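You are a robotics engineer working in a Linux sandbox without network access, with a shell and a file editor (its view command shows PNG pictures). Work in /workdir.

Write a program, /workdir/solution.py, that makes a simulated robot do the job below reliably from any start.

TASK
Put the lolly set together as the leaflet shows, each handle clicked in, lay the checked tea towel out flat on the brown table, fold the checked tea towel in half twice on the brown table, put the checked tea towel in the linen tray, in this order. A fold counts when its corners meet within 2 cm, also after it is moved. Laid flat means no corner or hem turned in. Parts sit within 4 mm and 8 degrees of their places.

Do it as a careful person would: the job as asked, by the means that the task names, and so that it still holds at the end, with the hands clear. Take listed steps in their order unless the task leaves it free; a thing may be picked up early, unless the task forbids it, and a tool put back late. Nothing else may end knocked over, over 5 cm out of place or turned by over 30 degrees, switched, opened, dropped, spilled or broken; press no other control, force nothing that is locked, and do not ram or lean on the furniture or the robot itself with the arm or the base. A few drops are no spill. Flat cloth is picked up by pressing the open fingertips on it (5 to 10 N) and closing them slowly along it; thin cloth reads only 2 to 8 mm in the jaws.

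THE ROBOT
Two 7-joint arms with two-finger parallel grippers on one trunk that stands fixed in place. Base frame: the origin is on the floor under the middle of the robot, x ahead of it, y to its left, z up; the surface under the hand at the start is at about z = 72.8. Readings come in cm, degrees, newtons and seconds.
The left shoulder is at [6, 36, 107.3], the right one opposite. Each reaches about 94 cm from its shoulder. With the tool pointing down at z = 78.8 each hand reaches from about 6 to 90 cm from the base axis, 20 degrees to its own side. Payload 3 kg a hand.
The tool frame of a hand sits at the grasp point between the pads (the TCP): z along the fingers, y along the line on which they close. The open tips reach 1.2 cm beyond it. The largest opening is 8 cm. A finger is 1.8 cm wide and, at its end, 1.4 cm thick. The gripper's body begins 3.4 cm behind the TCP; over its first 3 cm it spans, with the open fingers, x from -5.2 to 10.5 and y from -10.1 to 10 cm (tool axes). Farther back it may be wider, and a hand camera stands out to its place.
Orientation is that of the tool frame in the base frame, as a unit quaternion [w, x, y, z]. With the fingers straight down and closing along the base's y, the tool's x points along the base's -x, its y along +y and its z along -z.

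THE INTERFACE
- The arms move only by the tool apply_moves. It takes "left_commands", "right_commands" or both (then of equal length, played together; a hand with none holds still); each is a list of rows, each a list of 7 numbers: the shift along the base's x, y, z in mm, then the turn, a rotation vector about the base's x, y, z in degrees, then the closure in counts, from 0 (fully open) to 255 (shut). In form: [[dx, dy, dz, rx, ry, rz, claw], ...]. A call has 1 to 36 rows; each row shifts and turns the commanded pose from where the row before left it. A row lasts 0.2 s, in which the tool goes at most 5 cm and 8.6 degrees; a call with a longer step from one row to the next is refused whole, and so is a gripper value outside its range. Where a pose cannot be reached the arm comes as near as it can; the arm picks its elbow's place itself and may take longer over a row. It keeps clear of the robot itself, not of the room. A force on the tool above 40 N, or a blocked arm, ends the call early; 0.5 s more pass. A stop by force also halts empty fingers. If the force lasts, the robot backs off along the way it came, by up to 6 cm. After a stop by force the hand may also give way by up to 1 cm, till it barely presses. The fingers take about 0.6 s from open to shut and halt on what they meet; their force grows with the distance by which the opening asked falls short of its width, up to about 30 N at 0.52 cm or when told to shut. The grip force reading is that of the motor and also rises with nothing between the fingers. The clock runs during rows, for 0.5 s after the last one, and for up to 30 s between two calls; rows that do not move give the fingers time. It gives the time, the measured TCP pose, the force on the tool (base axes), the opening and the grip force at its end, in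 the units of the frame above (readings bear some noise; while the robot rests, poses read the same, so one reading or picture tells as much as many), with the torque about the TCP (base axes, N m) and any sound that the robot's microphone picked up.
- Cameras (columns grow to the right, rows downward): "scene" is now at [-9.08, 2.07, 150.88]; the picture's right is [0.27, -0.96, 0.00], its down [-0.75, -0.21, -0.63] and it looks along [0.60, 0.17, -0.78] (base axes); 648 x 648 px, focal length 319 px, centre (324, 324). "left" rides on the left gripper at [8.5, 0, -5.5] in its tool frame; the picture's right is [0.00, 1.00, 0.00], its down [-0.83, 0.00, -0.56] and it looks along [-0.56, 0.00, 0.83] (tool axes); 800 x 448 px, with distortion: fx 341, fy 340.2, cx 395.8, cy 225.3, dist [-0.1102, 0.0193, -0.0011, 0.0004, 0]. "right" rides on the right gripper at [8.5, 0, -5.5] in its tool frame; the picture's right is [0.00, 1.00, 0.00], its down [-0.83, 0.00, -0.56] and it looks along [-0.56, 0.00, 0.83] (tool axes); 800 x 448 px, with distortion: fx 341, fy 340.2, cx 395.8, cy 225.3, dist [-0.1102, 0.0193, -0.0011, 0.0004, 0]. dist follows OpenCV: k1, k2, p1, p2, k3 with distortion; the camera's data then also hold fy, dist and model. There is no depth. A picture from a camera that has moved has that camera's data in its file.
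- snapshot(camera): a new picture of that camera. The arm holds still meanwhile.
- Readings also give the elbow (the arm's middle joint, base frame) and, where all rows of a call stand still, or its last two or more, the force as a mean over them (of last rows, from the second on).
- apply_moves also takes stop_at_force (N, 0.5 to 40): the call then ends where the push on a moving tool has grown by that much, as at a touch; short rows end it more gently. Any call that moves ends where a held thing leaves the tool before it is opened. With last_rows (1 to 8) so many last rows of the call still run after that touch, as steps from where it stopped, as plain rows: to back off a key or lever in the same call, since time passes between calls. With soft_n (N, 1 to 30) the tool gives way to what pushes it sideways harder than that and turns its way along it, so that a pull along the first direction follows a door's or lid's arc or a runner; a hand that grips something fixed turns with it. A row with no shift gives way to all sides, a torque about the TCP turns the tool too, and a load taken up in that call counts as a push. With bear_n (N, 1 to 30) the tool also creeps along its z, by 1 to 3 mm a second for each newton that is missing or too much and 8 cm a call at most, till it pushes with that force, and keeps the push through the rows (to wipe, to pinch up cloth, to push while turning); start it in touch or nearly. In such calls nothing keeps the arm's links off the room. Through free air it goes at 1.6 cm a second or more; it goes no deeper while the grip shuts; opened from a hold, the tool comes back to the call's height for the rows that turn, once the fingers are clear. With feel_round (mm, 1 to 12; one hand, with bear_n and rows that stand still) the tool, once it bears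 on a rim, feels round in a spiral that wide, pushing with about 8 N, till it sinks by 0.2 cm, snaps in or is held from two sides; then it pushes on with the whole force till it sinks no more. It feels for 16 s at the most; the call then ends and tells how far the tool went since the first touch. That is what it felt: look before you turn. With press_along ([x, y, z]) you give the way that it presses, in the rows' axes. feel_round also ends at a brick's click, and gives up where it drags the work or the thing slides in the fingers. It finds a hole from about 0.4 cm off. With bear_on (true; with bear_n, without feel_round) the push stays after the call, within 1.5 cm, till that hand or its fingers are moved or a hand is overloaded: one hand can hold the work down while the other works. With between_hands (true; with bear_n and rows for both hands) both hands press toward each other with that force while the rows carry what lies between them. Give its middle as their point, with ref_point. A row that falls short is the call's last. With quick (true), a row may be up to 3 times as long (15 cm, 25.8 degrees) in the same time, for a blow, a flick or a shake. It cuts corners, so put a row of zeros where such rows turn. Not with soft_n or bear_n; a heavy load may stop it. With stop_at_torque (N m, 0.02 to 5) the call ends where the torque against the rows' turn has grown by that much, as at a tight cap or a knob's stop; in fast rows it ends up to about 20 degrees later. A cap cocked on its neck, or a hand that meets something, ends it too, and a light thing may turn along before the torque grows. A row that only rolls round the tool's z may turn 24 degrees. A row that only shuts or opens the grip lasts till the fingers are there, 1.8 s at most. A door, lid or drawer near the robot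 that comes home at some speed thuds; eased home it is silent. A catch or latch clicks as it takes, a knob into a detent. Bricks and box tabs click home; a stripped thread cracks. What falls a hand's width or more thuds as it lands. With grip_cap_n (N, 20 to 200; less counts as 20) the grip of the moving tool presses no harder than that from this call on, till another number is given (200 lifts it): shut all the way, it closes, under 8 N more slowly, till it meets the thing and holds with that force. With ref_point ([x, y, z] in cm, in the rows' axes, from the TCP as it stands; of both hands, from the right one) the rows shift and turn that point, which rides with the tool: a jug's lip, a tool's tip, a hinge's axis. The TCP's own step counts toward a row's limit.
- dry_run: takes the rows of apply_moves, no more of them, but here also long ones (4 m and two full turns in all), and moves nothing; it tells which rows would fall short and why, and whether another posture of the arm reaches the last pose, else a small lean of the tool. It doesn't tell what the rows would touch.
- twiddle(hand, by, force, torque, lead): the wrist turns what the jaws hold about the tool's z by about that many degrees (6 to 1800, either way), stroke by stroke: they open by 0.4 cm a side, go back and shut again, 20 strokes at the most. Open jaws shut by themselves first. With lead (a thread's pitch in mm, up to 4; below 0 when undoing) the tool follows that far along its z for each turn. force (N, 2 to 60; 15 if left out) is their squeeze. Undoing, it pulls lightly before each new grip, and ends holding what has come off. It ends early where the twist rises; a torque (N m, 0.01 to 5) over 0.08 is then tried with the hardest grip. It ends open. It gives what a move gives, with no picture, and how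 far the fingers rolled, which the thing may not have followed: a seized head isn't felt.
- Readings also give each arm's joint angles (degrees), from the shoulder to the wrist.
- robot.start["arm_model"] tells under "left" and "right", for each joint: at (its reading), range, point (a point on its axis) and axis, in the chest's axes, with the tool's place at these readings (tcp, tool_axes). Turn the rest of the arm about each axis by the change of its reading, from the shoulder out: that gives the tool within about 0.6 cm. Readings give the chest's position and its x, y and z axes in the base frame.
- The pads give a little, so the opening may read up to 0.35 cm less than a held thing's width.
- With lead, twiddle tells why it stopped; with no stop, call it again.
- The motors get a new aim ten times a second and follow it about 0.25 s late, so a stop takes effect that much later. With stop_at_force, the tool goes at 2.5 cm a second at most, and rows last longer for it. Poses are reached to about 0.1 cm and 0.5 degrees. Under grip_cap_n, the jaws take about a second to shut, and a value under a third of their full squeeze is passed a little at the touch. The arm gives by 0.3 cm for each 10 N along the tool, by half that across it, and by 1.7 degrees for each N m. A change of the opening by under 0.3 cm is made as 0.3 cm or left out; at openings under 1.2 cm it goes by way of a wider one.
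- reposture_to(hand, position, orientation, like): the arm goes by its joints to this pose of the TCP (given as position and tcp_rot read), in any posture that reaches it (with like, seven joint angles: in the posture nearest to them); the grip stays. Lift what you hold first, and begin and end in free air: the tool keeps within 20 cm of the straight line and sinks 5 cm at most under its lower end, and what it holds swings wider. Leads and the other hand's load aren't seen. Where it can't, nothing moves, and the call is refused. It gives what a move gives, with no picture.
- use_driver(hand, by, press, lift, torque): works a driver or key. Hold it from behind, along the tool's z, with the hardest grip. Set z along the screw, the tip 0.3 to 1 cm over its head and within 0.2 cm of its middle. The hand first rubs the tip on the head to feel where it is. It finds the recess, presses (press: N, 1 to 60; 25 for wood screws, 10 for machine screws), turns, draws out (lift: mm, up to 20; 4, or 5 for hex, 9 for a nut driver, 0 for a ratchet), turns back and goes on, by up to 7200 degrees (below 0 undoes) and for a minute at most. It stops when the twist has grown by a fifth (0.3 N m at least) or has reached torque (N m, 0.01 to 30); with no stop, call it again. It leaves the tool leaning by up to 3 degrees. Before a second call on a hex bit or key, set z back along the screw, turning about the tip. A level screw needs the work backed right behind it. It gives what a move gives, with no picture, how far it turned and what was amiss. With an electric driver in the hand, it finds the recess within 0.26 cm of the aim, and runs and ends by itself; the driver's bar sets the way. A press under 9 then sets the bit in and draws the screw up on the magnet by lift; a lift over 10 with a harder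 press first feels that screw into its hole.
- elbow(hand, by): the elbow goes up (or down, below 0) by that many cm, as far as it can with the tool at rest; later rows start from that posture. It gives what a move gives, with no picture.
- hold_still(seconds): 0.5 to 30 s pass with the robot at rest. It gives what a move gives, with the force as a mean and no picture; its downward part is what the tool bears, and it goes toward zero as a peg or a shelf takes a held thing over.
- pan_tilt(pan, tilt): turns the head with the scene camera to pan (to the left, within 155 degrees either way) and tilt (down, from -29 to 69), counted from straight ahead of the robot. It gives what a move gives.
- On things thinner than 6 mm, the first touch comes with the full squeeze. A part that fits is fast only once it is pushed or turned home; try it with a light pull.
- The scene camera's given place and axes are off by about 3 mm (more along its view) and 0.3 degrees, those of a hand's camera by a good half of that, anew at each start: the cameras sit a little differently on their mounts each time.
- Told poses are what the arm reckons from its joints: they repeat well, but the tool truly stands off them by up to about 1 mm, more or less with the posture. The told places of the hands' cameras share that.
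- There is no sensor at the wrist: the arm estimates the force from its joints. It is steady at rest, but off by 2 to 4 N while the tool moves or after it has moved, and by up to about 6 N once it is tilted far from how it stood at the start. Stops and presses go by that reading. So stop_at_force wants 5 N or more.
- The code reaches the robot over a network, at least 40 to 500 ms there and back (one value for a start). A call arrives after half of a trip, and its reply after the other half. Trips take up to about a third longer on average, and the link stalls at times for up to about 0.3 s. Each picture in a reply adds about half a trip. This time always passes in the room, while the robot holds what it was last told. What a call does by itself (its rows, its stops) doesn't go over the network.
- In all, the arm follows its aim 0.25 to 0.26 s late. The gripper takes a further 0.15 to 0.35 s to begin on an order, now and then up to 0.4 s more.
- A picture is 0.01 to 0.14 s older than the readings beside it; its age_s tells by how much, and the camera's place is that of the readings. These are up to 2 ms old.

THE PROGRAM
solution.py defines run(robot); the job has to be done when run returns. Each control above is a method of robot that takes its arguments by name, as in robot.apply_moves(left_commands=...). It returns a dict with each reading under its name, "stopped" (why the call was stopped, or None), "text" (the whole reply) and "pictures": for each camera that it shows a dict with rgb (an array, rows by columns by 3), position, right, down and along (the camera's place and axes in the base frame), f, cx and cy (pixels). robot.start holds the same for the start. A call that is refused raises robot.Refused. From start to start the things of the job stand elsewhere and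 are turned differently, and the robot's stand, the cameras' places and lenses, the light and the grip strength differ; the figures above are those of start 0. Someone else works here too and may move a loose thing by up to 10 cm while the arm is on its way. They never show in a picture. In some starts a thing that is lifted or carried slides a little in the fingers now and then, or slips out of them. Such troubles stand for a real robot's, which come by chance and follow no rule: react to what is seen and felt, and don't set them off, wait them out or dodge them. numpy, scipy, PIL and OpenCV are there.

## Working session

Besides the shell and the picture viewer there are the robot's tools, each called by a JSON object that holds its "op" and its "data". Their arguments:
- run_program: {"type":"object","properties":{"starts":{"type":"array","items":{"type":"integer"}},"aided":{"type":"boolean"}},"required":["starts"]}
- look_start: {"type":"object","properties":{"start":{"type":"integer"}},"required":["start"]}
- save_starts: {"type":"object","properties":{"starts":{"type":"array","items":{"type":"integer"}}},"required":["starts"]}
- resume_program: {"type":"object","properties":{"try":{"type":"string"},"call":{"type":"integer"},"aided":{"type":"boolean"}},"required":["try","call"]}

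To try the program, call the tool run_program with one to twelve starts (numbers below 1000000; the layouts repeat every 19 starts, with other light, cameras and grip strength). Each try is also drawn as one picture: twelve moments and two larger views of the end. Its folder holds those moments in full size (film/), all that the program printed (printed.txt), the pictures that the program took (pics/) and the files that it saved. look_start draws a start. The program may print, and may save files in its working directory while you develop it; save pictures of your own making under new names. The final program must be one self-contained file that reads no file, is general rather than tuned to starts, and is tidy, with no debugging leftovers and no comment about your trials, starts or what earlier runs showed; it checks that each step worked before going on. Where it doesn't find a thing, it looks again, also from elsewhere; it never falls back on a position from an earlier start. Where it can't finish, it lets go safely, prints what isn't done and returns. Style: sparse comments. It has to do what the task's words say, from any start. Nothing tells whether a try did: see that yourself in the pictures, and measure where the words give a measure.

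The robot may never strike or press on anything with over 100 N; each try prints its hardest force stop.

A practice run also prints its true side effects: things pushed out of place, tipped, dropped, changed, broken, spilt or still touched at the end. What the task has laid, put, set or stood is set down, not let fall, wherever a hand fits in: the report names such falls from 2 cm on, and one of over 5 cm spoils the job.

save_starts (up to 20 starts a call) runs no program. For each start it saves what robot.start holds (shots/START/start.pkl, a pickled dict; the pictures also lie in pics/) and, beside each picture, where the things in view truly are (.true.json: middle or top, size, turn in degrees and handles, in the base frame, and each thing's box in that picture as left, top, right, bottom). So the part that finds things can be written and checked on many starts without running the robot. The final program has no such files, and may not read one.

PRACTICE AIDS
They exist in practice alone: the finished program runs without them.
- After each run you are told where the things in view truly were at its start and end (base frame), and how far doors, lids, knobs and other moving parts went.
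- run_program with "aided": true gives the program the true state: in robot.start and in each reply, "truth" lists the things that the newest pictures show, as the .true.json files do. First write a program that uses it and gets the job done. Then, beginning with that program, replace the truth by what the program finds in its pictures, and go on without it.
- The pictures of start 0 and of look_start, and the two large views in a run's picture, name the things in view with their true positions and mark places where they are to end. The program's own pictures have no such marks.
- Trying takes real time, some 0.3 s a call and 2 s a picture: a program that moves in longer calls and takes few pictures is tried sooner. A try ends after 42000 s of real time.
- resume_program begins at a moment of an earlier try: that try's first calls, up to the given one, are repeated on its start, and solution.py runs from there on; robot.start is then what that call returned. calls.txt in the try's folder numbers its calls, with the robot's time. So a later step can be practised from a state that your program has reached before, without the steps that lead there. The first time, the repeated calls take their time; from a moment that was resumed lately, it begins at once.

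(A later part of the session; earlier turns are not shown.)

```bash
cd /workdir; cat src/30_cloth.py src/32_towel.py
```

```text
# ---------------------------------------------------------------- seeing the towel

def sides_of(corners):
    return norm(np.roll(corners, -1, 0) - corners)


def inwards_of(corners):
    return unit(unit(np.roll(corners, 1, 0) - corners) + unit(np.roll(corners, -1, 0) - corners))


class Corner:
    def __init__(self, tip, inward, angle):
        self.tip, self.inward, self.angle = tip, inward, angle


class Outline:
    """The towel's rim as a picture shows it on the table, anticlockwise in even steps."""

    STEP = 0.25

    def __init__(self, room, picture, height=0.2):
        self.plan = plan = Plan(room.table.pose, (-3, 66), (-62, 62), 0.2)
        points = plan.points + height * Z
        pixels = picture.project(points)
        seen = picture.inside(pixels, 2) & (picture.depth(points) > 0)
        seen &= sample(room.hidden(picture).astype(np.uint8), pixels, cv2.INTER_NEAREST) == 0
        stripes = sample(colour_map(picture, "check"), pixels)
        cloth = morph(seen & (np.maximum(sample(colour_map(picture, "cloth"), pixels), stripes) > 0.5), cv2.MORPH_OPEN, 1)
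        self.mask = ndimage.binary_fill_holes(largest(cloth, stripes + 0.01))
        self.area = float(self.mask.sum() * plan.cell ** 2)
        if self.area < 2 or self.area > 60 and stripes[self.mask].mean() < 0.02:
            raise Failure("the towel is not to be seen")
        self.shade = np.log(sample(picture.rgb[..., 0], pixels) + 8.0, dtype=np.float32)
        self.hems = plan.points[self.mask & morph(morph(seen & ~cloth, cv2.MORPH_OPEN, 5), cv2.MORPH_DILATE, 1)]
        rim = cv2.findContours(self.mask.astype(np.uint8), cv2.RETR_EXTERNAL, cv2.CHAIN_APPROX_NONE)[0][0][::-1, 0]
        rim = ndimage.gaussian_filter1d(rim.astype(float), 1.0, axis=0, mode="wrap")
        way = np.concatenate([[0], np.cumsum(norm(np.diff(rim, axis=0)))]) * plan.cell
        rim = np.column_stack([np.interp(np.arange(0, way[-1], self.STEP), way, c) for c in rim.T])
        self.points = plan.place(rim)
        self.sure = sample(ndimage.binary_erosion(seen, iterations=3).astype(np.uint8), rim, cv2.INTER_NEAREST) > 0

    def covers(self, points):
        return sample(self.mask.astype(np.uint8), self.plan.cells(points), cv2.INTER_NEAREST) > 0

    def corners(self, blunt=130):
        """The tips of the rim, with the way into the cloth and the angle between the edges."""
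        reach = int(5 / self.STEP)
        ahead, behind = (unit(sum(np.roll(self.points, -side * k, 0) - self.points for k in range(2, reach, 2)))
                         for side in (1, -1))
        angles = np.degrees(np.arctan2(np.cross(ahead, behind)[:, 2], (ahead * behind).sum(1))) % 360
        tips = (angles == ndimage.minimum_filter1d(angles, reach, mode="wrap")) & (angles < blunt)
        tips &= ndimage.minimum_filter1d(self.sure, reach + 1, mode="wrap")
        return [Corner(self.points[k], rot(Z, angles[k] / 2) @ ahead[k], angles[k]) for k in np.flatnonzero(tips)]

    def weave(self, spot, radius):
        """The direction of the stripes round a spot, as a bearing between -45 and 45."""
        near = (norm(self.plan.points - spot) < radius) & morph(self.mask, cv2.MORPH_ERODE, 3)
        offsets, turns = self.plan.points[near] - spot, np.arange(0, 180, 3)
        if len(offsets) < 100:
            raise Failure("the towel does not lie where it was drawn")
        shades = (self.shade[near] - self.shade[near].mean()) * np.cos(norm(offsets) / radius * np.pi / 2)
        phases = 2j * np.pi * offsets @ np.array([heading(turn) for turn in turns]).T
        strength = np.max([np.abs(shades @ np.exp(phases / period)) for period in (3.2, 3.6, 4.0, 4.4)], axis=0)
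        return np.degrees(np.angle(strength ** 4 @ np.exp(4j * np.radians(turns)))) / 4

    def sheet(self):
        """Frame and size of the least rectangle round the towel."""
        middle, turn, length, width = rectangle(self.points)
        return frame(middle, rot(Z, wrap(turn - 90, 180))), length, width

    def corner_like(self, tip, inward, within):
        """The corner that best matches the expected one."""
        near = [c for c in self.corners(150) if norm(c.tip - tip) < within and angle_between(c.inward, inward) < 75]
        if not near:
            raise Failure("a corner of the towel is not where it should be")
        return min(near, key=lambda c: (c.tip - tip) @ inward + 0.5 * norm(c.tip - tip) + max(c.angle - 95, 0) / 15)

    def square(self, tip, inward):
        """Where the hems of a corner meet when they are drawn straight on, whatever becomes of the tip itself."""
        local = (self.hems - tip) @ np.column_stack([inward, np.cross(Z, inward), Z])
        local = local[(np.abs(norm(local) - 8.5) < 4) & (local[:, 0] > 0)]
        sides, fits = [local[side * local[:, 1] > 1] for side in (1, -1)], []
        if min(map(len, sides)) < 8:
            return tip
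        for turn in range(-24, 25, 2):
            normals = np.array([heading(turn - 45), heading(turn + 45)])
            offsets = [np.median(side @ normal) for side, normal in zip(sides, normals)]
            misfit = sum(np.minimum(np.abs(s @ n - o), 0.5).mean() for s, n, o in zip(sides, normals, offsets))
            fits.append((misfit, (np.array(offsets) - 0.1) @ normals))
        misfit, meeting = min(fits, key=lambda f: f[0])
        return tip + rot(Z, bearing(inward)) @ meeting * (norm(meeting) < 3.5)

    def reach(self, tip, inward):
        """How far the cloth sticks out beyond a point near one of its corners."""
        return float(np.max((tip - self.hems[norm(self.hems - tip) < 4]) @ inward, initial=-4))

    def span(self, corner, depth):
        """Middle and width of the cloth across a corner, as far in as fingers at that depth reach."""
        across, steps = np.cross(Z, corner.inward), np.arange(-4, 4.01, 0.2)
        lines = corner.tip + np.linspace(0, depth + 0.9, 8)[:, None, None] * corner.inward + steps[:, None] * across
        covered = np.append(steps[self.covers(lines).any(0)], 0.0)
        return corner.tip + depth * corner.inward + across * (covered.min() + covered.max()) / 2, np.ptp(covered)


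# ---------------------------------------------------------------- handling the towel

class Stance:
    """How a hand stands on the towel to pinch up a ridge."""

    def __init__(self, cost, tool, joints, turn):
        self.cost, self.tool, self.joints, self.turn = cost, tool, joints, turn


def heeled(tool, way):
    """The tool tipped by a degree, so that its rear finger stands lower."""
    return frame(tool[:3, 3], Rotation.from_rotvec(np.cross(way, Z), degrees=True).as_matrix() @ tool[:3, :3])


class Towel:
    """Moves of the hands on the towel, about a clear site on the table.

    A grip is a spot, the way that the pinched ridge runs from it and the opening of the jaws.
    """

    ROLL_ROOM = 80

    def __init__(self, room):
        self.room, self.rig, self.held = room, room.rig, room.pinched
        self.site = room.towel_site()
        self.edge = -(inverse(room.table.pose) @ self.site)[0, 3]
        self.centre = float(np.clip(-self.site[1, 3], -8, 8))

    def near(self):
        """How far ahead the near hem is to lie, so that the hands still get at the far one."""
        nears = np.linspace(self.edge - 0.7, max(self.edge + 3, -2 - SHORT / 2), 5)
        return min(nears, key=lambda near: self.pinch_plan(self.hem_grips(apply(self.site, CORNERS + (near + SHORT / 2 + 1.5) * X), 1))[0] - near / 4)

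    @property
    def apart(self):
        return norm(self.tips("left") - self.tips("right"))

    @property
    def pull(self):
        return (self.rig.force("right") - self.rig.force("left")) @ self.way(0, 1) / 2

    def at(self, ahead, left, height=0.0):
        return apply(self.site, [ahead, left, height])

    def way(self, ahead, left, up=0.0):
        return self.site[:3, :3] @ unit([ahead, left, up])

    def tips(self, hand):
        return backed(self.rig.pose(hand), -TIP)[:3, 3]

    def overview(self):
        self.room.park()
        for turn in (0, 25, -25):
            self.rig.turn_head(bearing(self.at(9, 0)) + turn, 50)
            picture = self.rig.look("scene")
            self.room.heap = find_heap(picture, self.room.table)
            with contextlib.suppress(Failure):
                return Outline(self.room, picture)
        raise Failure("the towel is not on the table")

    def close_view(self, hand, target, inward, distance, height=0.2):
        stances = self.stances(hand, target + 2 * inward, inward, 6.0)
        yaw = bearing(inward) + (stances[0].turn if stances else 0)
        pictures = self.room.look_at(hand, target + 0.2 * distance * heading(yaw), distance, [yaw], lean=-18)
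        if not pictures:
            raise Failure(f"the {hand} camera cannot be brought over the towel")
        return Outline(self.room, pictures[0], height)

    def stances(self, hand, spot, ridge, width, *motions):
        room, arm, options = self.room, self.rig.arms[hand], list(itertools.product((0, 180), (0, 12, -12, 24, -24, 35, -35)))
        tools = [backed(down(spot, bearing(ridge) + turn, lean), TIP) for turn, lean in options]
        tools = [shifted(tool, (room.z - fingers(tool, width)[0].lowest) * Z) for tool in tools]
        joints, slack = arm.solve(tools)
        for motion in (*motions, *(frame(6 * Z) @ motion for motion in (np.eye(4), *motions[-1:]))):
            slack = np.minimum(slack, arm.solve(motion @ tools, joints)[1])
        points, found = room.obstacles(), []
        for (turn, lean), tool, q, spare in zip(options, tools, joints, slack):
            if spare > 4:
                parts = [part for motion in (np.eye(4), *motions) for part in hand_parts(motion @ tool, width)]
                free = min(clearance(parts, points), room.arm_room(hand, q, points), parts[-1].lowest - room.z - 1)
                cost = abs(lean) / 40 + turn / 900 + max(20 - spare, 0) / 20 + max(self.ROLL_ROOM - arm.roll_room(q), 0) / 50
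                found.append(Stance(cost + tightness(free, 1.0), tool, q, turn))
        return sorted((s for s in found if s.cost < np.inf), key=lambda s: s.cost)

    def together(self, choices):
        """The cost of the stances, one for each hand, that go together best, and those stances."""
        best = np.inf, None
        for stances in itertools.product(*choices.values()):
            cost, plan = sum(s.cost for s in stances), dict(zip(choices, stances))
            if cost < best[0]:
                cost += tightness(self.room.room_between({h: plan[h].joints if h in plan else self.rig.joints(h) for h in HANDS}), 4.0)
                best = min(best, (cost, plan), key=lambda b: b[0])
        return best

    def pinch_plan(self, grips):
        return self.together({hand: self.stances(hand, *grip) for hand, grip in grips.items()})

    def touch(self, plan, widths):
        room, rig = self.room, self.rig
        if not plan:
            raise Failure("the hands cannot get at the towel")
        rig.asked.update(zip(plan, widths))
        room.travel({h: shifted(s.tool, 5 * Z) for h, s in plan.items()}, {h: s.joints for h, s in plan.items()})
        rig.move_both({h: shifted(s.tool, 1.3 * Z) for h, s in plan.items()}, speed=0.5, settle=0, stop_at_force=7)
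        for hand, stance in plan.items():
            rig.probe(hand, shifted(stance.tool, -0.6 * Z), 0.16, 6)

    def pinch(self, grips, across=np.zeros(3)):
        """Pinches up ridges. Given the way across from the left hand, only the outer fingers move, and the cloth between them rests."""
        rig, (_, plan) = self.rig, self.pinch_plan(grips)
        for hand, stance in (plan or {}).items():
            stance.tool = heeled(stance.tool, SIDE[hand] * across)
        self.touch(plan, [grip[2] for grip in grips.values()])
        touched = np.array([rig.place(h)[2] - s.tool[2, 3] for h, s in plan.items()])  #D
        self.work_on_cloth(plan, 0.0, across)
        rig.move_both({hand: shifted(rig.pose(hand), 0.8 * Z) for hand in plan})
        log("pinch", *plan, "w", np.array([g[2] for g in grips.values()]), "touch", touched, "lean", [(round(angle_between(s.tool[:3, 2], -Z)), s.turn) for s in plan.values()], [rig.opening(h) for h in plan])  #D
        self.held.update({hand: stance.turn for hand, stance in plan.items()})
        self.check_holds()

    def pinch_sides(self, grips, across=np.zeros(3)):
        """Pinches the flat towel with both hands; if either gets no thin ridge, it is smoothed out again."""
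        try:
            self.pinch(grips, across)
        except Failure:
            if max(self.tips(hand)[2] for hand in HANDS) > self.room.z + 2:
                raise
        if len(self.held) == 2 and max(map(self.rig.opening, HANDS)) < 0.9:
            return True
        log("MISSED")  #D
        self.held.clear()
        self.rig.move_both({hand: shifted(self.rig.pose(hand), -0.7 * Z) for hand in HANDS}, speed=0.3)
        self.work_on_cloth(HANDS, RIDGE + 1, across)
        self.lift_off()
        return False

    def work_on_cloth(self, hands, width, across):
        """Brings the jaws slowly to an opening while they bear on the cloth; the arms go a row behind them."""
        rig, rows = self.rig, {hand: [] for hand in hands}
        count = int(2 * max(abs(rig.asked[hand] - width) for hand in hands)) + 2
        for hand in hands:
            widths = np.pad(np.linspace(rig.asked[hand], width, count), (4, 2), "edge")
            for step, rig.asked[hand] in zip(np.diff(widths), widths[2:]):
                rows[hand].append(rig.row(hand, -step / 2 * SIDE[hand] * across))
        if rig.send(rows, bear_n=6, press_along=[0, 0, -1]):
            log("   SPIKE", rig.state["stopped"][:80])  #D
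            rig.grip(hands, width)

    def check_holds(self):
        lost = [hand for hand in self.held if self.rig.opening(hand) < 0.06]
        for hand in lost:
            del self.held[hand]
        if lost:
            self.rig.grip(lost, 3.0)
            raise Failure(f"the towel is not in the {lost[0]} hand")

    def holds(self, hand, point, ridge, last):
        """Stances that bring the fingertips to a point, those first in which the tool leans and turns least."""
        room, arm = self.room, self.rig.arms[hand]
        wished = down(point, bearing(ridge), 90 - angle_between(ridge, Z)) @ frame(R=rot(Z, last.turn))
        hinge = np.cross(point - arm.shoulder, Z)
        turns = np.array(list(itertools.product((0, 12, 25, 40, 55, 70, -15, -30, -45), (0, 25, -25, 55, -55, 95, -95, 140, -140))))
        tools = [backed(frame(point, rot(hinge, tilt) @ rot(Z, spin) @ wished[:3, :3]), TIP) for tilt, spin in turns]
        tools = [shifted(t, max(0.0, point[2] - min(f.lowest for f in fingers(t, 1.0))) * Z) for t in tools]
        joints, slack = arm.solve(tools, last.joints)
        if (slack > 3).mean() < 0.2:
            joints, slack = arm.solve(tools)
        costs = np.abs(turns) @ [1, 1.2] + 2 * np.maximum(16 - slack, 0) + np.maximum(np.abs(joints - last.joints).max(1) - 110, 0)
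        points = room.obstacles()
        for k in np.argsort(costs):
            parts = hand_parts(tools[k], 1.0)
            if slack[k] > 3 and min(clearance(parts, points), room.arm_room(hand, joints[k], points), parts[-1].lowest - room.z) > 0.3:
                yield Stance(costs[k] / 40, tools[k], joints[k], last.turn)

    def track(self, ways, plan):
        """Costs and stances along ways, whose stops are points for the fingertips with the way that the pinched ridge is to run."""
        for stops in zip(*ways.values()):
            cost, plan = self.together({h: itertools.islice(self.holds(h, *stop, plan[h]), 9) for h, stop in zip(ways, stops)})
            if plan is None:
                raise Failure("the arms cannot take the towel where it should go")
            yield cost, plan

    def carry(self, ways, speed=3.0, smooth=6, **options):
        track = list(self.track(ways, {h: Stance(0, self.rig.pose(h), self.rig.joints(h), self.held[h]) for h in ways}))
        goals = {hand: [plan[hand].tool for _, plan in track] for hand in ways}
        stopped = self.rig.move_both(goals, speed=speed, smooth=smooth, **options)
        self.check_holds()
        if not (stopped and options):
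            self.room.check(stopped, {})
            self.room.go({hand: poses[-1] for hand, poses in goals.items() if not self.rig.is_at(hand, poses[-1])})

    def release(self, hands, width=6.0):
        hands = list(hands)
        self.rig.grip(hands, width, wait=3)
        for hand in hands:
            self.held.pop(hand, None)
        self.room.go({hand: shifted(backed(self.rig.pose(hand), 2), 4 * Z) for hand in hands}, speed=1.5)

    def lift_off(self):
        self.rig.move_both({hand: shifted(self.rig.pose(hand), 5 * Z) for hand in HANDS}, speed=1.5)

    def put_down(self):
        """Lowers onto the table whatever the hands still hold of the towel."""
        for ahead in (4, 0, 8):
            with contextlib.suppress(Failure):
                self.check_holds()
                if self.held:
                    lefts = {h: -8 + 9 * SIDE[h] * (len(self.held) - 1) for h in self.held}
                    self.room.park(set(HANDS) - set(self.held))
                    self.carry({h: [(self.at(ahead, left, height), self.way(0, -SIDE[h]))
                                    for height in (max(self.tips(h)[2] - self.room.z, 38), 4)] for h, left in lefts.items()}, speed=2.0)
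                break
        self.release(self.held) if self.held else None

    def hem_grips(self, corners, side):
        """Grips beside the corners of the far hem (side 1) or the near one (side -1)."""
        ends = corners[::side][:2]
        axes = midway(*ends)[:3, :3]
        return {h: (end - axes @ [side * NIP, SIDE[h] * (RIDGE / 2 + 1.35), 0], -side * axes[:, 0], RIDGE) for h, end in zip(HANDS, ends)}

    def tauten(self, most):
        """Draws the held hem straight without stretching it; returns half the distance that the hands are to keep."""
        pulls = [self.pull]  #D
        for goal in np.arange(most, self.apart + 0.3, -1.2)[::-1]:
            self.rig.move_both({h: shifted(self.rig.pose(h), (goal - self.apart) / 2 * self.way(0, SIDE[h])) for h in HANDS}, settle=2)
            pulls.append(self.pull)  #D
            if self.pull > 4.5:
                break
        log("   taut", self.apart, np.round(pulls, 1))  #D
        return self.apart / 2 - max(self.pull - 1.5, 0) / 8

    def middle_grips(self, corners, width, depth):
        """Both ways to give the hands the middles of two opposite sides."""
        ends = (corners[::2] + corners[1::2]) / 2
        line = unit(ends[1] - ends[0])
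        grips = [(ends[0] + depth * line, line, width), (ends[1] - depth * line, -line, width)]
        return [dict(zip(HANDS, order)) for order in (grips, grips[::-1])]

    def measure(self, corners, height=0.2):
        """Looks closely at the corners, two with each hand; returns where they are and how much each lacks of its tip."""
        self.room.park()
        grips = min(self.middle_grips(corners, 6.0, 0.0), key=lambda g: self.pinch_plan(g)[0])
        found, lacks, inwards = corners.copy(), np.zeros(4), inwards_of(corners)
        for hand, (middle, line, _) in grips.items():
            self.room.park([OTHER[hand]])
            outline = self.close_view(hand, middle, line, 0.55 * norm(corners[0] - corners[1]), height)
            for k in np.argsort(norm(corners - middle))[:2]:
                found[k] = outline.square(outline.corner_like(corners[k], inwards[k], 6.0).tip, inwards[k])
                lacks[k] = -outline.reach(found[k], inwards[k])
        true(self, f"measured {' '.join('%.1f,%.1f' % tuple(p[:2]) for p in apply(inverse(self.site), found))} sides {sides_of(found)} lacks {lacks} |")  #D
        return found, lacks


class Spreading(Towel):
    """Lets gravity find the corners, then lays the towel down by one long edge."""

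    def spread(self):
        """Returns the corners of the towel once it lies flat."""
        for attempt in range(5):
            if attempt >= PAR["spreads"]: break  #D
            try:
                outline = self.overview()
                if attempt or outline.area < 0.85 * LONG * SHORT:
                    self.unfold(outline)
                    self.lay_out()
                return Flattening(self.room).flatten()
            except Failure as trouble:
                true(self, f"TROUBLE {trouble}")  #D
                self.put_down()
        raise Failure("the towel does not come to lie flat")

    def take_corner(self, hand, tip, inward, within):
        for depth in (1.6, 2.0, 2.6):
            outline = self.close_view(hand, tip, inward, 18 + within)
            corner = outline.corner_like(tip, inward, within)
            true(self, f"corner {hand} {apply(inverse(self.site), corner.tip)[:2]} {bearing(corner.inward):.0f} angle {corner.angle:.0f} off {norm(corner.tip - tip):.1f} |", None)  #D
            spot, width = outline.span(corner, depth)
            others = set(self.held)
            try:
                return self.pinch({hand: (spot, corner.inward, min(width + 1.2, OPEN))})
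            except Failure:
                if set(self.held) != others:
                    raise
                tip, inward = corner.tip, corner.inward
                self.room.go({hand: self.room.raised(self.rig.pose(hand), 7)})
        raise Failure(f"the {hand} hand gets no hold of the towel")

    def unfold(self, outline):
        hand = self.take_any(outline)
        for _ in range(7):
            length = self.take_lowest(hand)
            hand = OTHER[hand]
            if length > 44 and self.stretch() > DIAGONAL - 7:
                hand = self.show_flaps()
                self.release([hand])
                self.take_corner(hand, self.at(self.edge + 5, self.centre / 2 + 10.5 * SIDE[hand]), self.way(1, 0), 9.0)
                return
        raise Failure("the towel does not come open")

    def take_any(self, outline):
        plans = [(self.pinch_plan({hand: (c.tip + 2 * c.inward, c.inward, OPEN)})[0] + abs(c.angle - 80) / 60, hand, c)
                 for c in outline.corners(150) for hand in HANDS]
        for _, hand, corner in sorted(plans, key=lambda plan: plan[0])[:3]:
            with contextlib.suppress(Failure):
                self.room.park([OTHER[hand]])
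                self.take_corner(hand, corner.tip, corner.inward, 7.0)
                return hand
        raise Failure("no corner of the towel can be taken")

    def take_lowest(self, hand):
        """Hangs the towel from one hand, trails its lowest corner on the table and takes that with the other.

        Returns how long the towel hung down.
        """
        other, side = OTHER[hand], SIDE[hand]
        inward = self.way(0, -side)
        if other in self.held:
            self.carry({h: [(self.at(0, self.centre + 14 * SIDE[h], 20 if h == hand else 10), self.way(0, -SIDE[h]))] for h in HANDS})
            self.release([other])
        self.room.park([other])
        feet = [self.at(0, self.centre + side * left) for left in range(-14, 12, 2)]
        foot = next((f for f in feet if self.rig.arms[hand].span(f) < 80), feet[-1])
        self.carry({hand: [(at_height(self.rig.place(hand), self.room.z + 36), inward), (foot + (DIAGONAL + 3) * Z, inward)]})
        length = self.hanging_length(hand)
        true(self, f"hang {length:.1f} |", None)  #D
        self.carry({hand: [(foot - way * inward + max(length + height, 14) * Z, inward)
                           for way, height in ((0, 1), (28, -13), (42, -24))]}, speed=2.2)
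        if abs(self.rig.joints(hand)[4]) > 110:
            # High up, the wrist may have gone round its straight posture.
            self.rig.reposture(hand, self.rig.pose(hand))
        rim = Outline(self.room, self.rig.look("scene")).points
        self.take_corner(other, rim[np.argmax(rim @ inward)], -inward, 8.0)
        return length

    def hanging_length(self, hand):
        picture, top = self.rig.look("scene"), self.rig.place(hand)
        try:
            rim = Outline(self.room, picture).points
        except Failure:
            return DIAGONAL / 2
        heights = picture.on_plane(picture.project(rim), top, unit(at_height(top - picture.eye, 0)))[:, 2]
        return float(np.clip(top[2] - TIP - heights.min(), DIAGONAL / 2, DIAGONAL - 1))

    def diagonal(self, *stops):
        return {h: [(self.at(ahead, self.centre / 2 + SIDE[h] * half, height), self.way(0, -SIDE[h])) for ahead, half, height in stops]
                for h in HANDS}

    def stretch(self):
        """Pulls the towel taut between the hands; returns their distance."""
        half = min(self.apart / 2, 21)
        self.carry(self.diagonal((0, half - 2, 28), (13, half, 37)))
        for _ in range(3):
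            self.carry(self.diagonal((13, DIAGONAL / 2 - 2.5, 35)), stop_at_force=9)
            if not self.rig.state["stopped"] or self.pull > 2.5:
                break
        log("stretch", 2 * half, self.apart, self.pull, bool(self.rig.state["stopped"]))  #D
        return self.apart

    def show_flaps(self):
        """Draws the free corners of the diagonally held towel over the table's rim; returns the hand next to the upper one."""
        self.carry(self.diagonal((self.edge - 6, 27.5, 35)), speed=2.0)
        self.rig.rest(1.5)
        self.carry(self.diagonal((self.edge - 6, 27.5, 20)), speed=2.0, smooth=2)
        self.carry(self.diagonal((self.edge + 25, 27, 13), (self.edge + 31, 25.5, 7)), speed=2.0, smooth=3)
        return self.upper_flap(Outline(self.room, self.rig.look("scene")))

    def upper_flap(self, outline):
        """Tells the upper flap by the slant of the stripes beyond the notch between the two free corners."""
        lanes = np.array([[self.at(self.edge + ahead, self.centre / 2 + left) for ahead in range(1, 25)] for left in range(-18, 19)])
        starts = np.cumprod(~outline.covers(lanes[:, :-1]), axis=1).sum(1)
        k = np.argmax(starts - np.maximum(np.minimum.accumulate(starts), np.minimum.accumulate(starts[::-1])[::-1])
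                      - np.abs(np.arange(-18, 19)) / 8)
        notch = lanes[k, starts[k]]
        slant = wrap(outline.weave(notch + 7 * self.way(1, 0), 7) - bearing(self.way(1, 0)), 90)
        true(self, f"flaps {slant:.0f} |", None)  #D
        return "right" if slant < 0 else "left"

    def long_edge(self, half, *stops):
        return {h: [(self.at(ahead, SIDE[h] * half, height), self.way(1, -SIDE[h])) for ahead, height in stops] for h in HANDS}

    def lay_out(self):
        """Hangs the towel from its long edge and draws it onto the site from behind."""
        self.carry(self.long_edge(19.7, (-3, 25), (18, SHORT + 3)))
        half = self.tauten(LONG - 2.4)
        self.carry(self.long_edge(half, (22, SHORT + 0.5)), smooth=2)
        self.rig.rest(1.0)
        true(self, "EDGE"); self.rig.look("left"); self.rig.look("right")  #D
        self.carry(self.long_edge(half - 0.1, (14, SHORT - 5), (self.near + 5, 5), (self.near, 0.6)), speed=3.0, smooth=3)
        self.release(HANDS)
```

```bash
cd /workdir; cat src/33_flat.py src/34_fold.py src/90_run.py src/95_dev.py
```

```text
class Flattening(Towel):
    """Hangs the towel from whichever long hem lies better, so that the rest falls open, until nothing is turned in."""

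    ROLL_ROOM = 20

    def flatten(self):
        side, (corners, flaws) = -1, self.inspect()
        for step in range(6):
            if flaws.max() < 0.7 + 0.1 * step:
                break
            side = min((1, -1), key=lambda s: flaws[::s][:2].max() + 0.5 * (s == side) + self.pinch_plan(self.hem_grips(corners, s))[0] / 8)
            self.iron(corners, side)
            corners, flaws = self.inspect()
        if flaws.max() > 1.3:
            raise Failure("the towel does not come to lie flat")
        return corners

    def inspect(self):
        """Where the corners should be, and by how much the cloth falls short at each of them or along the hems beside it."""
        outline = self.overview()
        pose, length, width = outline.sheet()
        inwards, rim = inwards_of(apply(pose, CORNERS)), cKDTree(outline.points)
        ends = outline.points[np.argmin(outline.points @ inwards.T, axis=0)]
        corners = np.array([outline.square(*corner) for corner in zip(ends, inwards)])
        flaws, share = ((ends - corners) * inwards).sum(1), outline.area / (LONG * SHORT)
        true(self, f"SHEET {share:.2f} {length:.1f} {width:.1f} lacks {flaws} sides {sides_of(corners)} at {apply(inverse(self.site), pose[:3, 3])[:2]} {gap(pose, self.site)[1]:.0f} |", None)  #D
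        if share < 0.6 or gap(pose, self.site)[1] > 30:
            raise Failure("the towel has not opened out")
        try:
            corners, flaws = self.measure(corners)
        except Failure:
            flaws = np.maximum(flaws, 1.4)
        slack = np.abs(sides_of(corners) - [LONG, SHORT] * 2)
        flaws = np.max([flaws, slack[[0, 0, 2, 2]] - 0.2, np.minimum(slack[[3, 1, 1, 3]], 1.4)], axis=0)
        for first, last in zip(ends, np.roll(ends, -1, 0)):
            hem = np.linspace(first, last, 20)[2:-2]
            dents, nearest = rim.query(hem)
            dents *= ~outline.covers(hem) & outline.sure[nearest]
            np.maximum.at(flaws, cKDTree(ends).query(hem)[1], dents - 0.8)
        log("FLAWS", flaws)  #D
        return corners, flaws

    def hem(self, side, half, *stops):
        return {h: [(self.at(ahead, SIDE[h] * half, height), self.way(-side, 0)) for ahead, height in stops] for h in HANDS}

    def iron(self, corners, side):
        """Hangs the towel from two ridges in a long hem, draws it onto the site and spreads the ridges out again."""
        rig, grips, across = self.rig, self.hem_grips(corners, side), self.way(0, -1)
        log("IRON", side)  #D
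        if not self.pinch_sides(grips, unit(grips["right"][0] - grips["left"][0])):
            return
        if side > 0:
            end = self.near + SHORT - NIP
            lift, lay = ((0, 16), (self.edge + 6, 33), (self.edge - 3, 36)), ((self.edge - 3, 22), (self.edge + 14, 10))
        else:
            end = max(self.near, self.edge + 0.5) + NIP
            lift, lay = ((-3, 22), (18, SHORT + 2), (22, SHORT)), ((14, SHORT - 6),)
        self.carry(self.hem(side, self.apart / 2 - 0.2, *lift), speed=2.5, smooth=4, settle=5)
        half = self.tauten(LONG - 2 * RIDGE - 1)
        true(self, f"HUNG")  #D
        self.carry(self.hem(side, half, *lay, (end - 4 * side, 4), (end, 1)), speed=2.2, smooth=3)
        choices = {h: self.stances(h, self.at(end, SIDE[h] * half), self.way(-side, 0), 0.0, frame(-3.5 * SIDE[h] * across)) for h in HANDS}
        _, plan = self.together({h: [s for s in choices[h] if s.turn == self.held[h]] for h in HANDS})
        if not plan:
            log("NO TOUCHDOWN")  #D
            self.release(HANDS)
            return
        rig.move_both({h: shifted(heeled(s.tool, SIDE[h] * across), 0.9 * Z) for h, s in plan.items()}, speed=1.0, turn=5.0)
        for hand in HANDS:
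            rig.probe(hand, shifted(rig.pose(hand), -1.5 * Z), 0.16, 6)
        true(self, f"DOWN {np.array([rig.place(h)[2] - s.tool[2, 3] for h, s in plan.items()])} {[round(angle_between(s.tool[:3, 2], -Z)) for s in plan.values()]}")  #D
        self.held.clear()
        self.work_on_cloth(HANDS, RIDGE + 1, across)
        self.lift_off()


class Folding(Towel):
    """Folds by lifting the towel at both ends of its middle line and laying it down to one side."""

    ROLL_ROOM = 20

    def crease(self, place, half, *stops):
        """Ways for hands that hold a crease along the y of a place."""
        return {h: [(apply(place, [ahead, SIDE[h] * half, height]), -SIDE[h] * place[:3, 1]) for ahead, height in stops] for h in HANDS}

    def awkward(self, place, half, *aheads):
        """A rough cost of holding a crease ahead of a place: arms stretched, cramped or passing over the other hand."""
        tips, lacks = {h: apply(place, [(ahead, SIDE[h] * half, 0) for ahead in aheads]) for h in HANDS}, []
        for hand, arm in self.rig.arms.items():
            out, across = (tips[hand] - arm.shoulder) * [1, 1, 0], tips[OTHER[hand]] - tips[hand]
            aside = -SIDE[hand] * np.cross(unit(out), across)[:, 2]
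            lacks += [(norm(out) - 76) / 8, (38 - norm(out)) / 10, ((out * across).sum(1) < 0) * (19 - aside) / 5]
        return (np.maximum(lacks, 0) ** 2).sum(0).max()

    def strain(self, ways, plan):
        """How awkward it is for the arms to follow their ways from given stances."""
        try:
            return np.mean([cost for cost, _ in self.track(ways, plan)])
        except Failure:
            return np.inf

    def stroke_off(self, way, stroke, width):
        """Opens the jaws on the move, so that the rear fingers lay the pinched ridges flat."""
        rows = {hand: [] for hand in HANDS}
        for share, hand in itertools.product((0.25, 0.5, 0.75, 1, 1, 1), HANDS):
            self.rig.asked[hand] = share * width
            rows[hand].append(self.rig.row(hand, stroke / 12 * way))
        self.rig.send(rows)
        left, right = map(self.tips, HANDS)
        with contextlib.suppress(Failure):
            self.carry(self.crease(midway(left, right), norm(left - right) / 2, (stroke / 2, 1)), speed=1.0, smooth=1, settle=0)
        self.held.clear()
        self.rig.move_both({hand: shifted(backed(self.rig.pose(hand), 3), 3 * Z) for hand in HANDS}, speed=1.0)

    def half_places(self):
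        """Places for the first crease, best first: the towel has to slide from there to the rim."""
        room, options = self.room, []
        things, lane = cKDTree(room.obstacles()[:, :2]), LANE.skin[LANE.skin[:, 2] < 0.1]
        for ahead, left, turn in itertools.product((3, 7), range(-4, 36, 2), range(-90, 91, 15)):
            place = room.rim @ frame(left * Y, rot(Z, turn)) @ frame(-HALF.mean(0))
            place = shifted(place, (ahead - room.rim_distance(apply(place, HALF)).min()) * room.rim[:3, 0])
            side = self.near_end(apply(place, HALF))[0]
            free = [things.query(apply(blend(side, room.rim, share), lane)[:, :2])[0].min() for share in (0, 0.25, 0.5, 0.75)]
            cost = self.awkward(place, 16.5, -24, 0) + self.awkward(side, 10.5, 4) + norm(np.divide(gap(side, room.rim), (60, 60))) ** 2
            options.append((cost + tightness(free[0] - 2, 5.0) + tightness(min(free) - 0.5, 2.0), place))
        return [option for option in sorted(options, key=lambda option: option[0])[:12] if option[0] < np.inf]

    def near_end(self, corners):
        """The end of the folded towel that faces the rim, and the hand on the side of its hems."""
        ends = (midway(*corners[[2, 1]]), "left"), (midway(*corners[[0, 3]]), "right")
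        return min(ends, key=lambda end: gap(end[0], self.room.rim)[1])

    def lifting(self, start, top, half, height):
        shares = ((0, 0.25), (0.33, 0.65), (0.67, 0.9), (1, 1))
        return joined(*(self.crease(blend(start, top, across), half, (0, up * height)) for across, up in shares))

    def fold_once(self, corners):
        """Returns the corners of the folded towel, those of the crease first."""
        places, options = self.half_places(), []
        for grips in self.middle_grips(corners, RIDGE, NIP):
            cost, plan = self.pinch_plan(grips)
            start, half = midway(grips["left"][0], grips["right"][0]), norm(grips["left"][0] - grips["right"][0]) / 2
            for rank, place in places if plan else ():
                lift = self.lifting(start, place @ frame(-(1.15 * HALF_DROP + 4) * X), half, HALF_DROP + 4)
                lay = self.crease(place, half, (-17, HALF_DROP / 2 + 3.3), (-3, 2.5), (0, 1))
                options.append((cost + rank + self.strain(joined(lift, lay, self.crease(place, half, (6.5, 2))), plan), grips, lift, lay, place))
        log("fold options", np.array([o[0] for o in options]), np.array([p[0] for p in places])[[0, -1]])  #D
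        cost, *choice = min(options, key=lambda option: option[0], default=[np.inf])
        if cost == np.inf:
            raise Failure("the arms cannot fold the towel where it lies")
        grips, lift, lay, place = choice
        log("place", apply(inverse(self.site), place[:3, 3])[:2], round(bearing(place[:3, 0]) - bearing(self.site[:3, 0])))  #D
        if not self.pinch_sides(grips):
            raise Failure("the hands got no good hold of the towel's middle")
        self.carry(lift, speed=2.0, smooth=3)
        self.rig.rest(2.0)
        errs(self, "up 1")  #D
        self.carry(lay, speed=2.0, smooth=3)
        self.stroke_off(place[:3, 0], 6.0, 6.0)
        return apply(place, HALF)

    def check_half(self, corners):
        corners, lacks = self.measure(corners, 0.4)
        errs(self, "FOLD1", None)  #D
        excess = sides_of(corners) - [SHORT, LONG / 2] * 2
        if excess[1:].max() > 1.15 or np.abs(excess).max() > 2.5 or lacks[2:].max() > 1.2:
            raise Failure("the first fold is askew")
        return corners


def midway(left, right):
    """The level frame in the middle between two points, with its y toward the first."""
    return frame((left + right) / 2, rot(Z, bearing(left - right) - 90))


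def joined(*ways):
    return {hand: [stop for way in ways for stop in way[hand]] for hand in HANDS}


# ---------------------------------------------------------------- the job

def put_towel_away(room):
    home, rim = locate_tray(room), Rim(room)
    room.rig.grip(HANDS, 0.0, grip_cap_n=200)
    rim.feel()
    for attempt in range(4):
        if attempt >= PAR["tries"]: break  #D
        corners = Spreading(room).spread()
        folding = Folding(room)
        try:
            side = rim.fold_again(*folding.near_end(folding.check_half(folding.fold_once(corners))))
            rim.draw_out(side)
            room.park()
            berth = rim.berth()
            errs(rim, "FOLD2")  #D
            slide_tray(room, berth @ frame(R=rot(Z, 90)))
            rim.lay_in(berth)
            return
        except Failure as trouble:
            true(folding, f"TROUBLE {trouble}")  #D
            folding.put_down()
        finally:
            room.park()
            errs(rim, "TRAY")  #D
            slide_tray(room, home)
            errs(rim, "END")  #D
    raise Failure("the towel is not neatly folded in the tray")


def do_job(room):
    room.go({h: shifted(room.rig.pose(h), [-4, 0, 10]) for h in HANDS})
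    room.park()
    room.calibrate_cameras()
    room.find_furniture()
    Assembly(room).run()
    room.park()
    dump(room, f'room{CALLS[0]}.pkl'); log("ASSEMBLED")  #D
    put_towel_away(room)


def run(robot):
    robot = Spy(robot)  #D
    room = Room(Rig(robot))
    try:
        do_job(room)
    except (Failure, robot.Refused) as trouble:
        print(f"Not done: {'' if len(room.seated) == len(SEATS) else 'the lolly set and '}the towel, as {trouble}.")
        with contextlib.suppress(Failure):
            if room.carried:
                Assembly(room).recover()
            elif room.pinched:
                Towel(room).put_down()
    with contextlib.suppress(Failure):
        room.park()


_run = run  #D
def run(robot):  #D
    import traceback  #D
    try: _run(robot)  #D
    except Exception as e: log(traceback.format_exc()); print("EXC", repr(e)[:80])  #D
```

```bash
cd /workdir; cat src/35_rim.py src/36_stow.py
```

```text
class Rim(Towel):
    """Takes all layers of the folded towel by their faces where one side of it sticks out over the table's rim.

    A side is a frame in the middle of that side, with its x into the cloth. A stop tells how far ahead of a side
    and how high the near fingertips are, how far the tools lean and, optionally, how wide the jaws are.
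    """

    OVERHANG, SPAN, BITE = 2.5, 10.5, 3.6
    IN_TRAY = frame(-8.0 * X)
    hems = "left"
    TRAY_STOPS = (12, 22, 35), (14.5, 16.3, 35), (12, 12.3, 35), (5.5, 4.2, 22), (BITE, 1.9, 22)

    @property
    def rim(self):
        return self.room.rim

    def abreast(self, side, ahead, height, lean=0.0, width=0.0, span=SPAN):
        return {h: backed(side @ frame((ahead, SIDE[h] * span, height), rot(Y, -lean)) @ down(width / 2 * X, -90 * SIDE[h]), TIP)
                for h in HANDS}

    def follow(self, side, *stops, **options):
        tools = [self.abreast(side, *stop) for stop in stops]
        stopped = self.rig.move_both({h: [t[h] for t in tools] for h in HANDS}, **options)
        self.check_holds()
        self.room.check(stopped, tools[-1])

    def work_jaws(self, side, first, last, rows):
        """Goes evenly from one stop to the next, opening included; the jaws are told a row ahead, as they begin late."""
        stops = np.linspace(first, last, rows + 1)
        tools = [self.abreast(side, *stop) for stop in [*stops, last]]
        self.room.check(self.rig.play({h: [t[h] for t in tools] for h in HANDS}, [*stops[1:, 3], last[3], last[3]]), {})

    def feel(self):
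        room, rig, site = self.room, self.rig, self.room.rim_site()
        seen = max((site @ frame(left * Y) for left in range(-12, 7)), key=room.elbow_room)
        rig.asked.update(left=0.0, right=0.0)
        room.travel(self.abreast(seen, 0, 10))
        for hand in HANDS:
            for ahead in (-3.5, -6, -8.5):
                room.go({hand: self.abreast(seen, ahead, 2)[hand]}, speed=1.5)
                if not rig.probe(hand, self.abreast(seen, ahead, -1.2)[hand], 0.4, 7):
                    break
                room.go({hand: shifted(rig.pose(hand), 2 * Z)})
            if self.tips(hand)[2] > room.z - 0.6 or not rig.probe(hand, self.abreast(seen, 4, -1.2)[hand], 0.3, 6):
                raise Failure("the table's rim is not where it was seen")
        log("felt", *(apply(inverse(seen), self.tips(h))[0] + 1.42 for h in HANDS), site[:3, 3])  #D
        felt = midway(*(at_height(self.tips(h), room.z) for h in HANDS)) @ frame(1.42 * X)
        room.rim = felt @ frame((inverse(felt) @ site)[1, 3] * Y)
        room.table.pose = felt @ frame((0.7, (inverse(felt) @ room.table.pose)[1, 3], 0))
        self.follow(felt, (-2.2, -1), (-2.2, 2), (0, 10), speed=1.5)

    def draw_out(self, side):
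        """Slides the towel under the fingertips until that side of it overhangs."""
        rig, depth = self.rig, self.OVERHANG + 2.1
        rig.asked.update(left=0.0, right=0.0)
        self.room.travel(self.abreast(side, depth, 10))
        side = self.side_below(side)
        self.follow(side, (depth, 2), speed=0.8)
        for hand, tool in self.abreast(side, depth, -0.6).items():
            rig.probe(hand, tool, 0.16, 6)
        way = [blend(side, self.rim @ frame(-self.OVERHANG * X), share) @ inverse(side) for share in np.linspace(0, 1, 7)[1:]]
        stopped = rig.move_both({h: [motion @ rig.pose(h) for motion in way] for h in HANDS},
                                speed=0.8, turn=3.0, settle=2, bear_n=4, press_along=[0, 0, -1])
        self.room.check(stopped, {})
        self.follow(self.rim, (2.1, 6), speed=1.5)
        errs(self, "at rim", "left")  #D

    def clears_plate(self, *stop):
        bodies = [Thing(GRIPPER, tool) for tool in self.abreast(self.rim, *stop).values()]
        return Thing(PLATE, np.eye(4)).distance(skin_of(bodies)).min() > 0.45

    def scoop(self):
        """Slips the near fingers under the overhang from the sides, lifts it with the backs of their pads and shuts the jaws on it."""
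        rig = self.rig
        lean, dip = next((s for s in SCOOPS if self.clears_plate(-0.45, -s[1], s[0], OPEN, 15.5)), SCOOPS[-1])
        last = next((angle for angle in (lean, lean - 6) if self.clears_plate(-0.3, 0.4, angle)), 15)
        last = PAR.get("last", last)  #D
        rig.asked.update(left=OPEN, right=OPEN)
        # Leaning high up takes the wrists round their straight posture.
        self.room.travel(self.abreast(self.rim, 12, 25, 10))
        self.follow(self.rim, (10, 22, lean, OPEN), (4, 8, lean, OPEN), (-0.45, 3, lean, OPEN, 15.5), speed=1.5, turn=4.0)
        self.follow(self.rim, (-0.45, -dip, lean, OPEN, 15.5), speed=0.6, settle=2)
        self.follow(self.rim, (-0.45, -dip, lean, OPEN), speed=0.6, settle=2)
        errs(self, f"under {lean} {last}", "left"); rig.look("right")  #D
        self.follow(self.rim, (-0.3, 0.4, lean, OPEN), speed=0.3)
        self.held.update(left=0, right=0)
        self.work_jaws(self.rim, (-0.3, 0.4, lean, OPEN), (-0.3, 0.4, last, 0), 12)
        errs(self, "shut", "left"); rig.look("right")  #D
        self.follow(self.rim, (5, 6, max(last, 25)), (14, 21, max(last, 25)), speed=1.5, smooth=3)

    def let_go(self, side, height, lean):
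        """Lays the held side down and draws the near fingers out from under it."""
        self.follow(side, (self.BITE, height, lean), speed=0.8, smooth=2)
        errs(self, "down", "left")  #D
        self.held.clear()
        self.work_jaws(side, (self.BITE, height, lean, 0), (self.BITE - 0.5, height, lean, 4), 6)
        self.follow(side, (0, height, lean, 4), (-0.6, height + 2, lean, 4), (1, height + 10, 10, 4), speed=0.7)
        errs(self, "let go", None)  #D

    def check_packet(self, side, floor=0.0):
        """A layer that sticks out makes the folded towel longer or wider than a quarter."""
        hems = [apply(inverse(side), Outline(self.room, self.rig.look(hand), floor + 0.5).hems) for hand in HANDS]
        hems = [np.vstack([points[SIDE[hand] * points[:, 1] > 7], 5 * X]) for hand, points in zip(HANDS, hems)]
        lengths = np.array([np.ptp(points[:, 0]) for points in hems])
        width = hems[0][:, 1].max() - hems[1][:, 1].min()
        errs(self, f"PACKET {lengths} {width:.1f} |", None)  #D
        if np.abs(lengths - SHORT / 2).max() > 2 or abs(width - LONG / 2) > 2:
            raise Failure("the second fold is askew")

    def side_below(self, guess, outward=0.0):
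        """The side whose corners the hands' cameras see under them, measured from the towel's own corners."""
        corners = {}
        for hand in HANDS:
            outline, ahead, across = Outline(self.room, self.rig.look(hand)), guess[:3, 0], -SIDE[hand] * guess[:3, 1]
            tip = outline.corner_like(guess[:3, 3] - LONG / 4 * across, unit(ahead + across), 5.0).tip
            corners[hand] = tip - sum(outline.reach(tip, way) * way for way in (ahead, across))
        errs(self, f"below {np.ravel(apply(inverse(self.site), [*corners.values()])[:, :2])} |", None)  #D
        if abs(norm(corners["left"] - corners["right"]) - LONG / 2) > 2.5:
            raise Failure("a side of the folded towel does not lie straight")
        return frame(corners[self.hems], midway(*corners.values())[:3, :3]) @ frame((outward - LONG / 4) * SIDE[self.hems] * Y)

    def fold_again(self, side, hems):
        """Hangs the towel from one end, draws its lower half onto the table and lays the upper half back over it."""
        self.hems = hems
        self.draw_out(side)
        self.scoop()
        self.follow(self.rim, (10, SHORT), (-4, SHORT), speed=2.0, turn=4.0, smooth=3)
        self.rig.rest(2.0)
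        self.follow(self.rim, (-4, SHORT - 7), speed=1.5, smooth=2)
        self.follow(self.rim, (27.5, 15.3, 20), speed=2.0, smooth=4)
        self.follow(self.rim, (20.5, 15, 25), (14.5, 10.5, 25), speed=1.4, smooth=4)
        side = self.side_below(self.rim @ frame(3.5 * X), 0.3)
        self.follow(side, (7.5, 7.6, 25), (5.5, 4.5, 25), speed=0.8, smooth=2)
        side = self.side_below(side, 0.3)
        self.let_go(side, 1.6, 25)
        self.check_packet(side)
        return side

    def berth(self):
        """The nearest place for the tray at which both hands reach into it; its x runs across the tray."""
        room, now, options = self.room, self.room.tray.pose, []
        things = room.obstacles(room.tray)
        taken = np.vstack([things[things[:, 2] < room.z + 1], apply(self.rim, PACKET.skin - self.OVERHANG * X)])
        kept = np.vstack([taken, apply(self.rim, PACKET.skin * [0.6, 1.25, 1] - 3 * X)])
        for ahead, left, turn in itertools.product(range(12, 40, 2), range(-4, 44, 2), range(-30, 41, 10)):
            place = self.rim @ frame((ahead, left, 0), rot(Z, turn))
            pose = min((place @ frame(R=rot(Z, quarter)) for quarter in (90, -90)), key=lambda p: gap(p, now)[1])
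            overhang = max(-room.rim_distance(apply(pose, TRAY.corners)).min(), 0)
            if overhang < 3 and clearance([Thing(TRAY, pose)], kept) > 2.5 \
                    and clearance([Thing(TRAY, blend(now, pose, share)) for share in (0.25, 0.5, 0.75)], taken) > 1.5:
                options.append(((sum(gap(pose, now)) + abs(turn)) / 100 + (overhang / 3) ** 2, place))
        tools = [[self.abreast(place @ self.IN_TRAY, *stop) for stop in self.TRAY_STOPS] for _, place in options]
        costs, joints = np.array([cost for cost, _ in options]), {}
        for hand, arm in self.rig.arms.items() if options else ():
            angles, slack = arm.solve([[stop[hand] for stop in stops] for stops in tools])
            joints[hand], slack = angles.reshape(len(tools), -1, 7), slack.reshape(len(tools), -1).min(1)
            costs += np.where(slack < 4, np.inf, np.maximum(20 - slack, 0) / 15)
        for k in np.argsort(costs)[:np.isfinite(costs).sum()]:
            if all(clearance(hand_parts(stop["left"], 1.6) + hand_parts(stop["right"], 1.6), things) > 2
                   and room.room_between({h: joints[h][k, n] for h in HANDS}) > 2 for n, stop in enumerate(tools[k])):
                log("berth", costs[k], apply(inverse(self.rim), options[k][1][:3, 3])[:2], round(gap(options[k][1], self.rim)[1]))  #D
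                return options[k][1]
        raise Failure("there is no place for the tray within both arms' reach")

    def lay_in(self, berth):
        tray = min((self.room.tray.pose @ frame(R=rot(Z, quarter)) for quarter in (90, -90)), key=lambda place: gap(place, berth)[1])
        self.scoop()
        side, (over, inside, *along, last) = tray @ self.IN_TRAY, self.TRAY_STOPS
        self.follow(blend(self.rim, side, 0.5), over, speed=2.0, turn=4.0, smooth=2)
        self.follow(side, over, speed=2.0, turn=4.0, smooth=3)
        self.rig.rest(2.0)
        self.follow(side, inside, speed=0.8, smooth=2, settle=4)
        errs(self, "inside", "left")  #D
        self.follow(side, *along, speed=1.5, smooth=3)
        self.let_go(side, *last[1:])
        self.check_packet(side, TRAY_FLOOR)


SCOOPS = (40, 3.0), (35, 2.7), (30, 2.4), (26, 2.1), (22, 2.0)


# ---------------------------------------------------------------- the tray

def locate_tray(room):
    room.park()
    for turn in (0, -15, 15):
        room.rig.turn_head(turn + (40 if room.tray is None else bearing(room.tray.pose[:3, 3])), 50)
        tray = find_tray(room.rig.look("scene"), room.table, room.tray)
        if tray:
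            room.tray = Thing(TRAY_WALLS, tray.pose)
            log("tray", tray.pose[:3, 3], bearing(tray.pose[:3, 0]), [(t.get("centre"), t.get("yaw")) for t in room.rig.robot.truth if "tray" in t["name"]])  #D
            return tray.pose
    raise Failure("the tray is not to be seen")


def slide_tray(room, goal):
    """Takes a wall of the tray with the left hand and slides the tray to the goal."""
    rig, arm = room.rig, room.rig.arms["left"]
    for _ in range(4):
        now = room.tray.pose
        goal = min((goal @ frame(R=rot(Z, half)) for half in (0, 180)), key=lambda p: gap(p, now)[1])
        if gap(now, goal)[0] < 1.5 and gap(now, goal)[1] < 5:
            return
        way, options = [blend(now, goal, share) for share in np.linspace(0, 1, 9)], []
        walls = (0, 15.2), (90, 11.2), (180, 15.2), (270, 11.2)
        for (turn, reach), along, flip, lean in itertools.product(walls, (0, 5, -5), (90, -90), (0, 15, -15)):
            hold = down(rot(Z, turn) @ [reach, along, 3.2], turn + flip, lean)
            joints, slack = arm.solve([pose @ hold for pose in way])
            if slack.min() > 4 and np.abs(np.diff(joints, axis=0)).max() < 45:
                options.append((reach / 4 + abs(along) / 5 + abs(lean) / 15 + max(25 - slack.min(), 0) / 5, hold, joints[0]))
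        if not options:
            raise Failure("the tray is out of reach")
        _, hold, joints = min(options, key=lambda option: option[0])
        rig.asked["left"] = 3.2
        room.travel({"left": shifted(now @ hold, 5 * Z)}, {"left": joints})
        if not rig.probe("left", now @ hold, 0.5, 8) and rig.grip("left", 0.0, wait=2, grip_cap_n=200) > 0.15:
            log("wall", hold[:3, 3], rig.opening("left"), rig.state["left_finger_force"])  #D
            rig.move("left", [pose @ hold for pose in way[1:]], speed=1.2, turn=3.5, smooth=3)
            log("slid", rig.force("left"), rig.opening("left"), rig.state["stopped"])  #D
            room.tray.pose = rig.pose("left") @ inverse(hold)
        rig.grip("left", 3.2, wait=2)
        room.go({"left": room.raised(rig.pose("left"), 8)}, speed=2.0)
        locate_tray(room)
    raise Failure("the tray does not go where it should")
```

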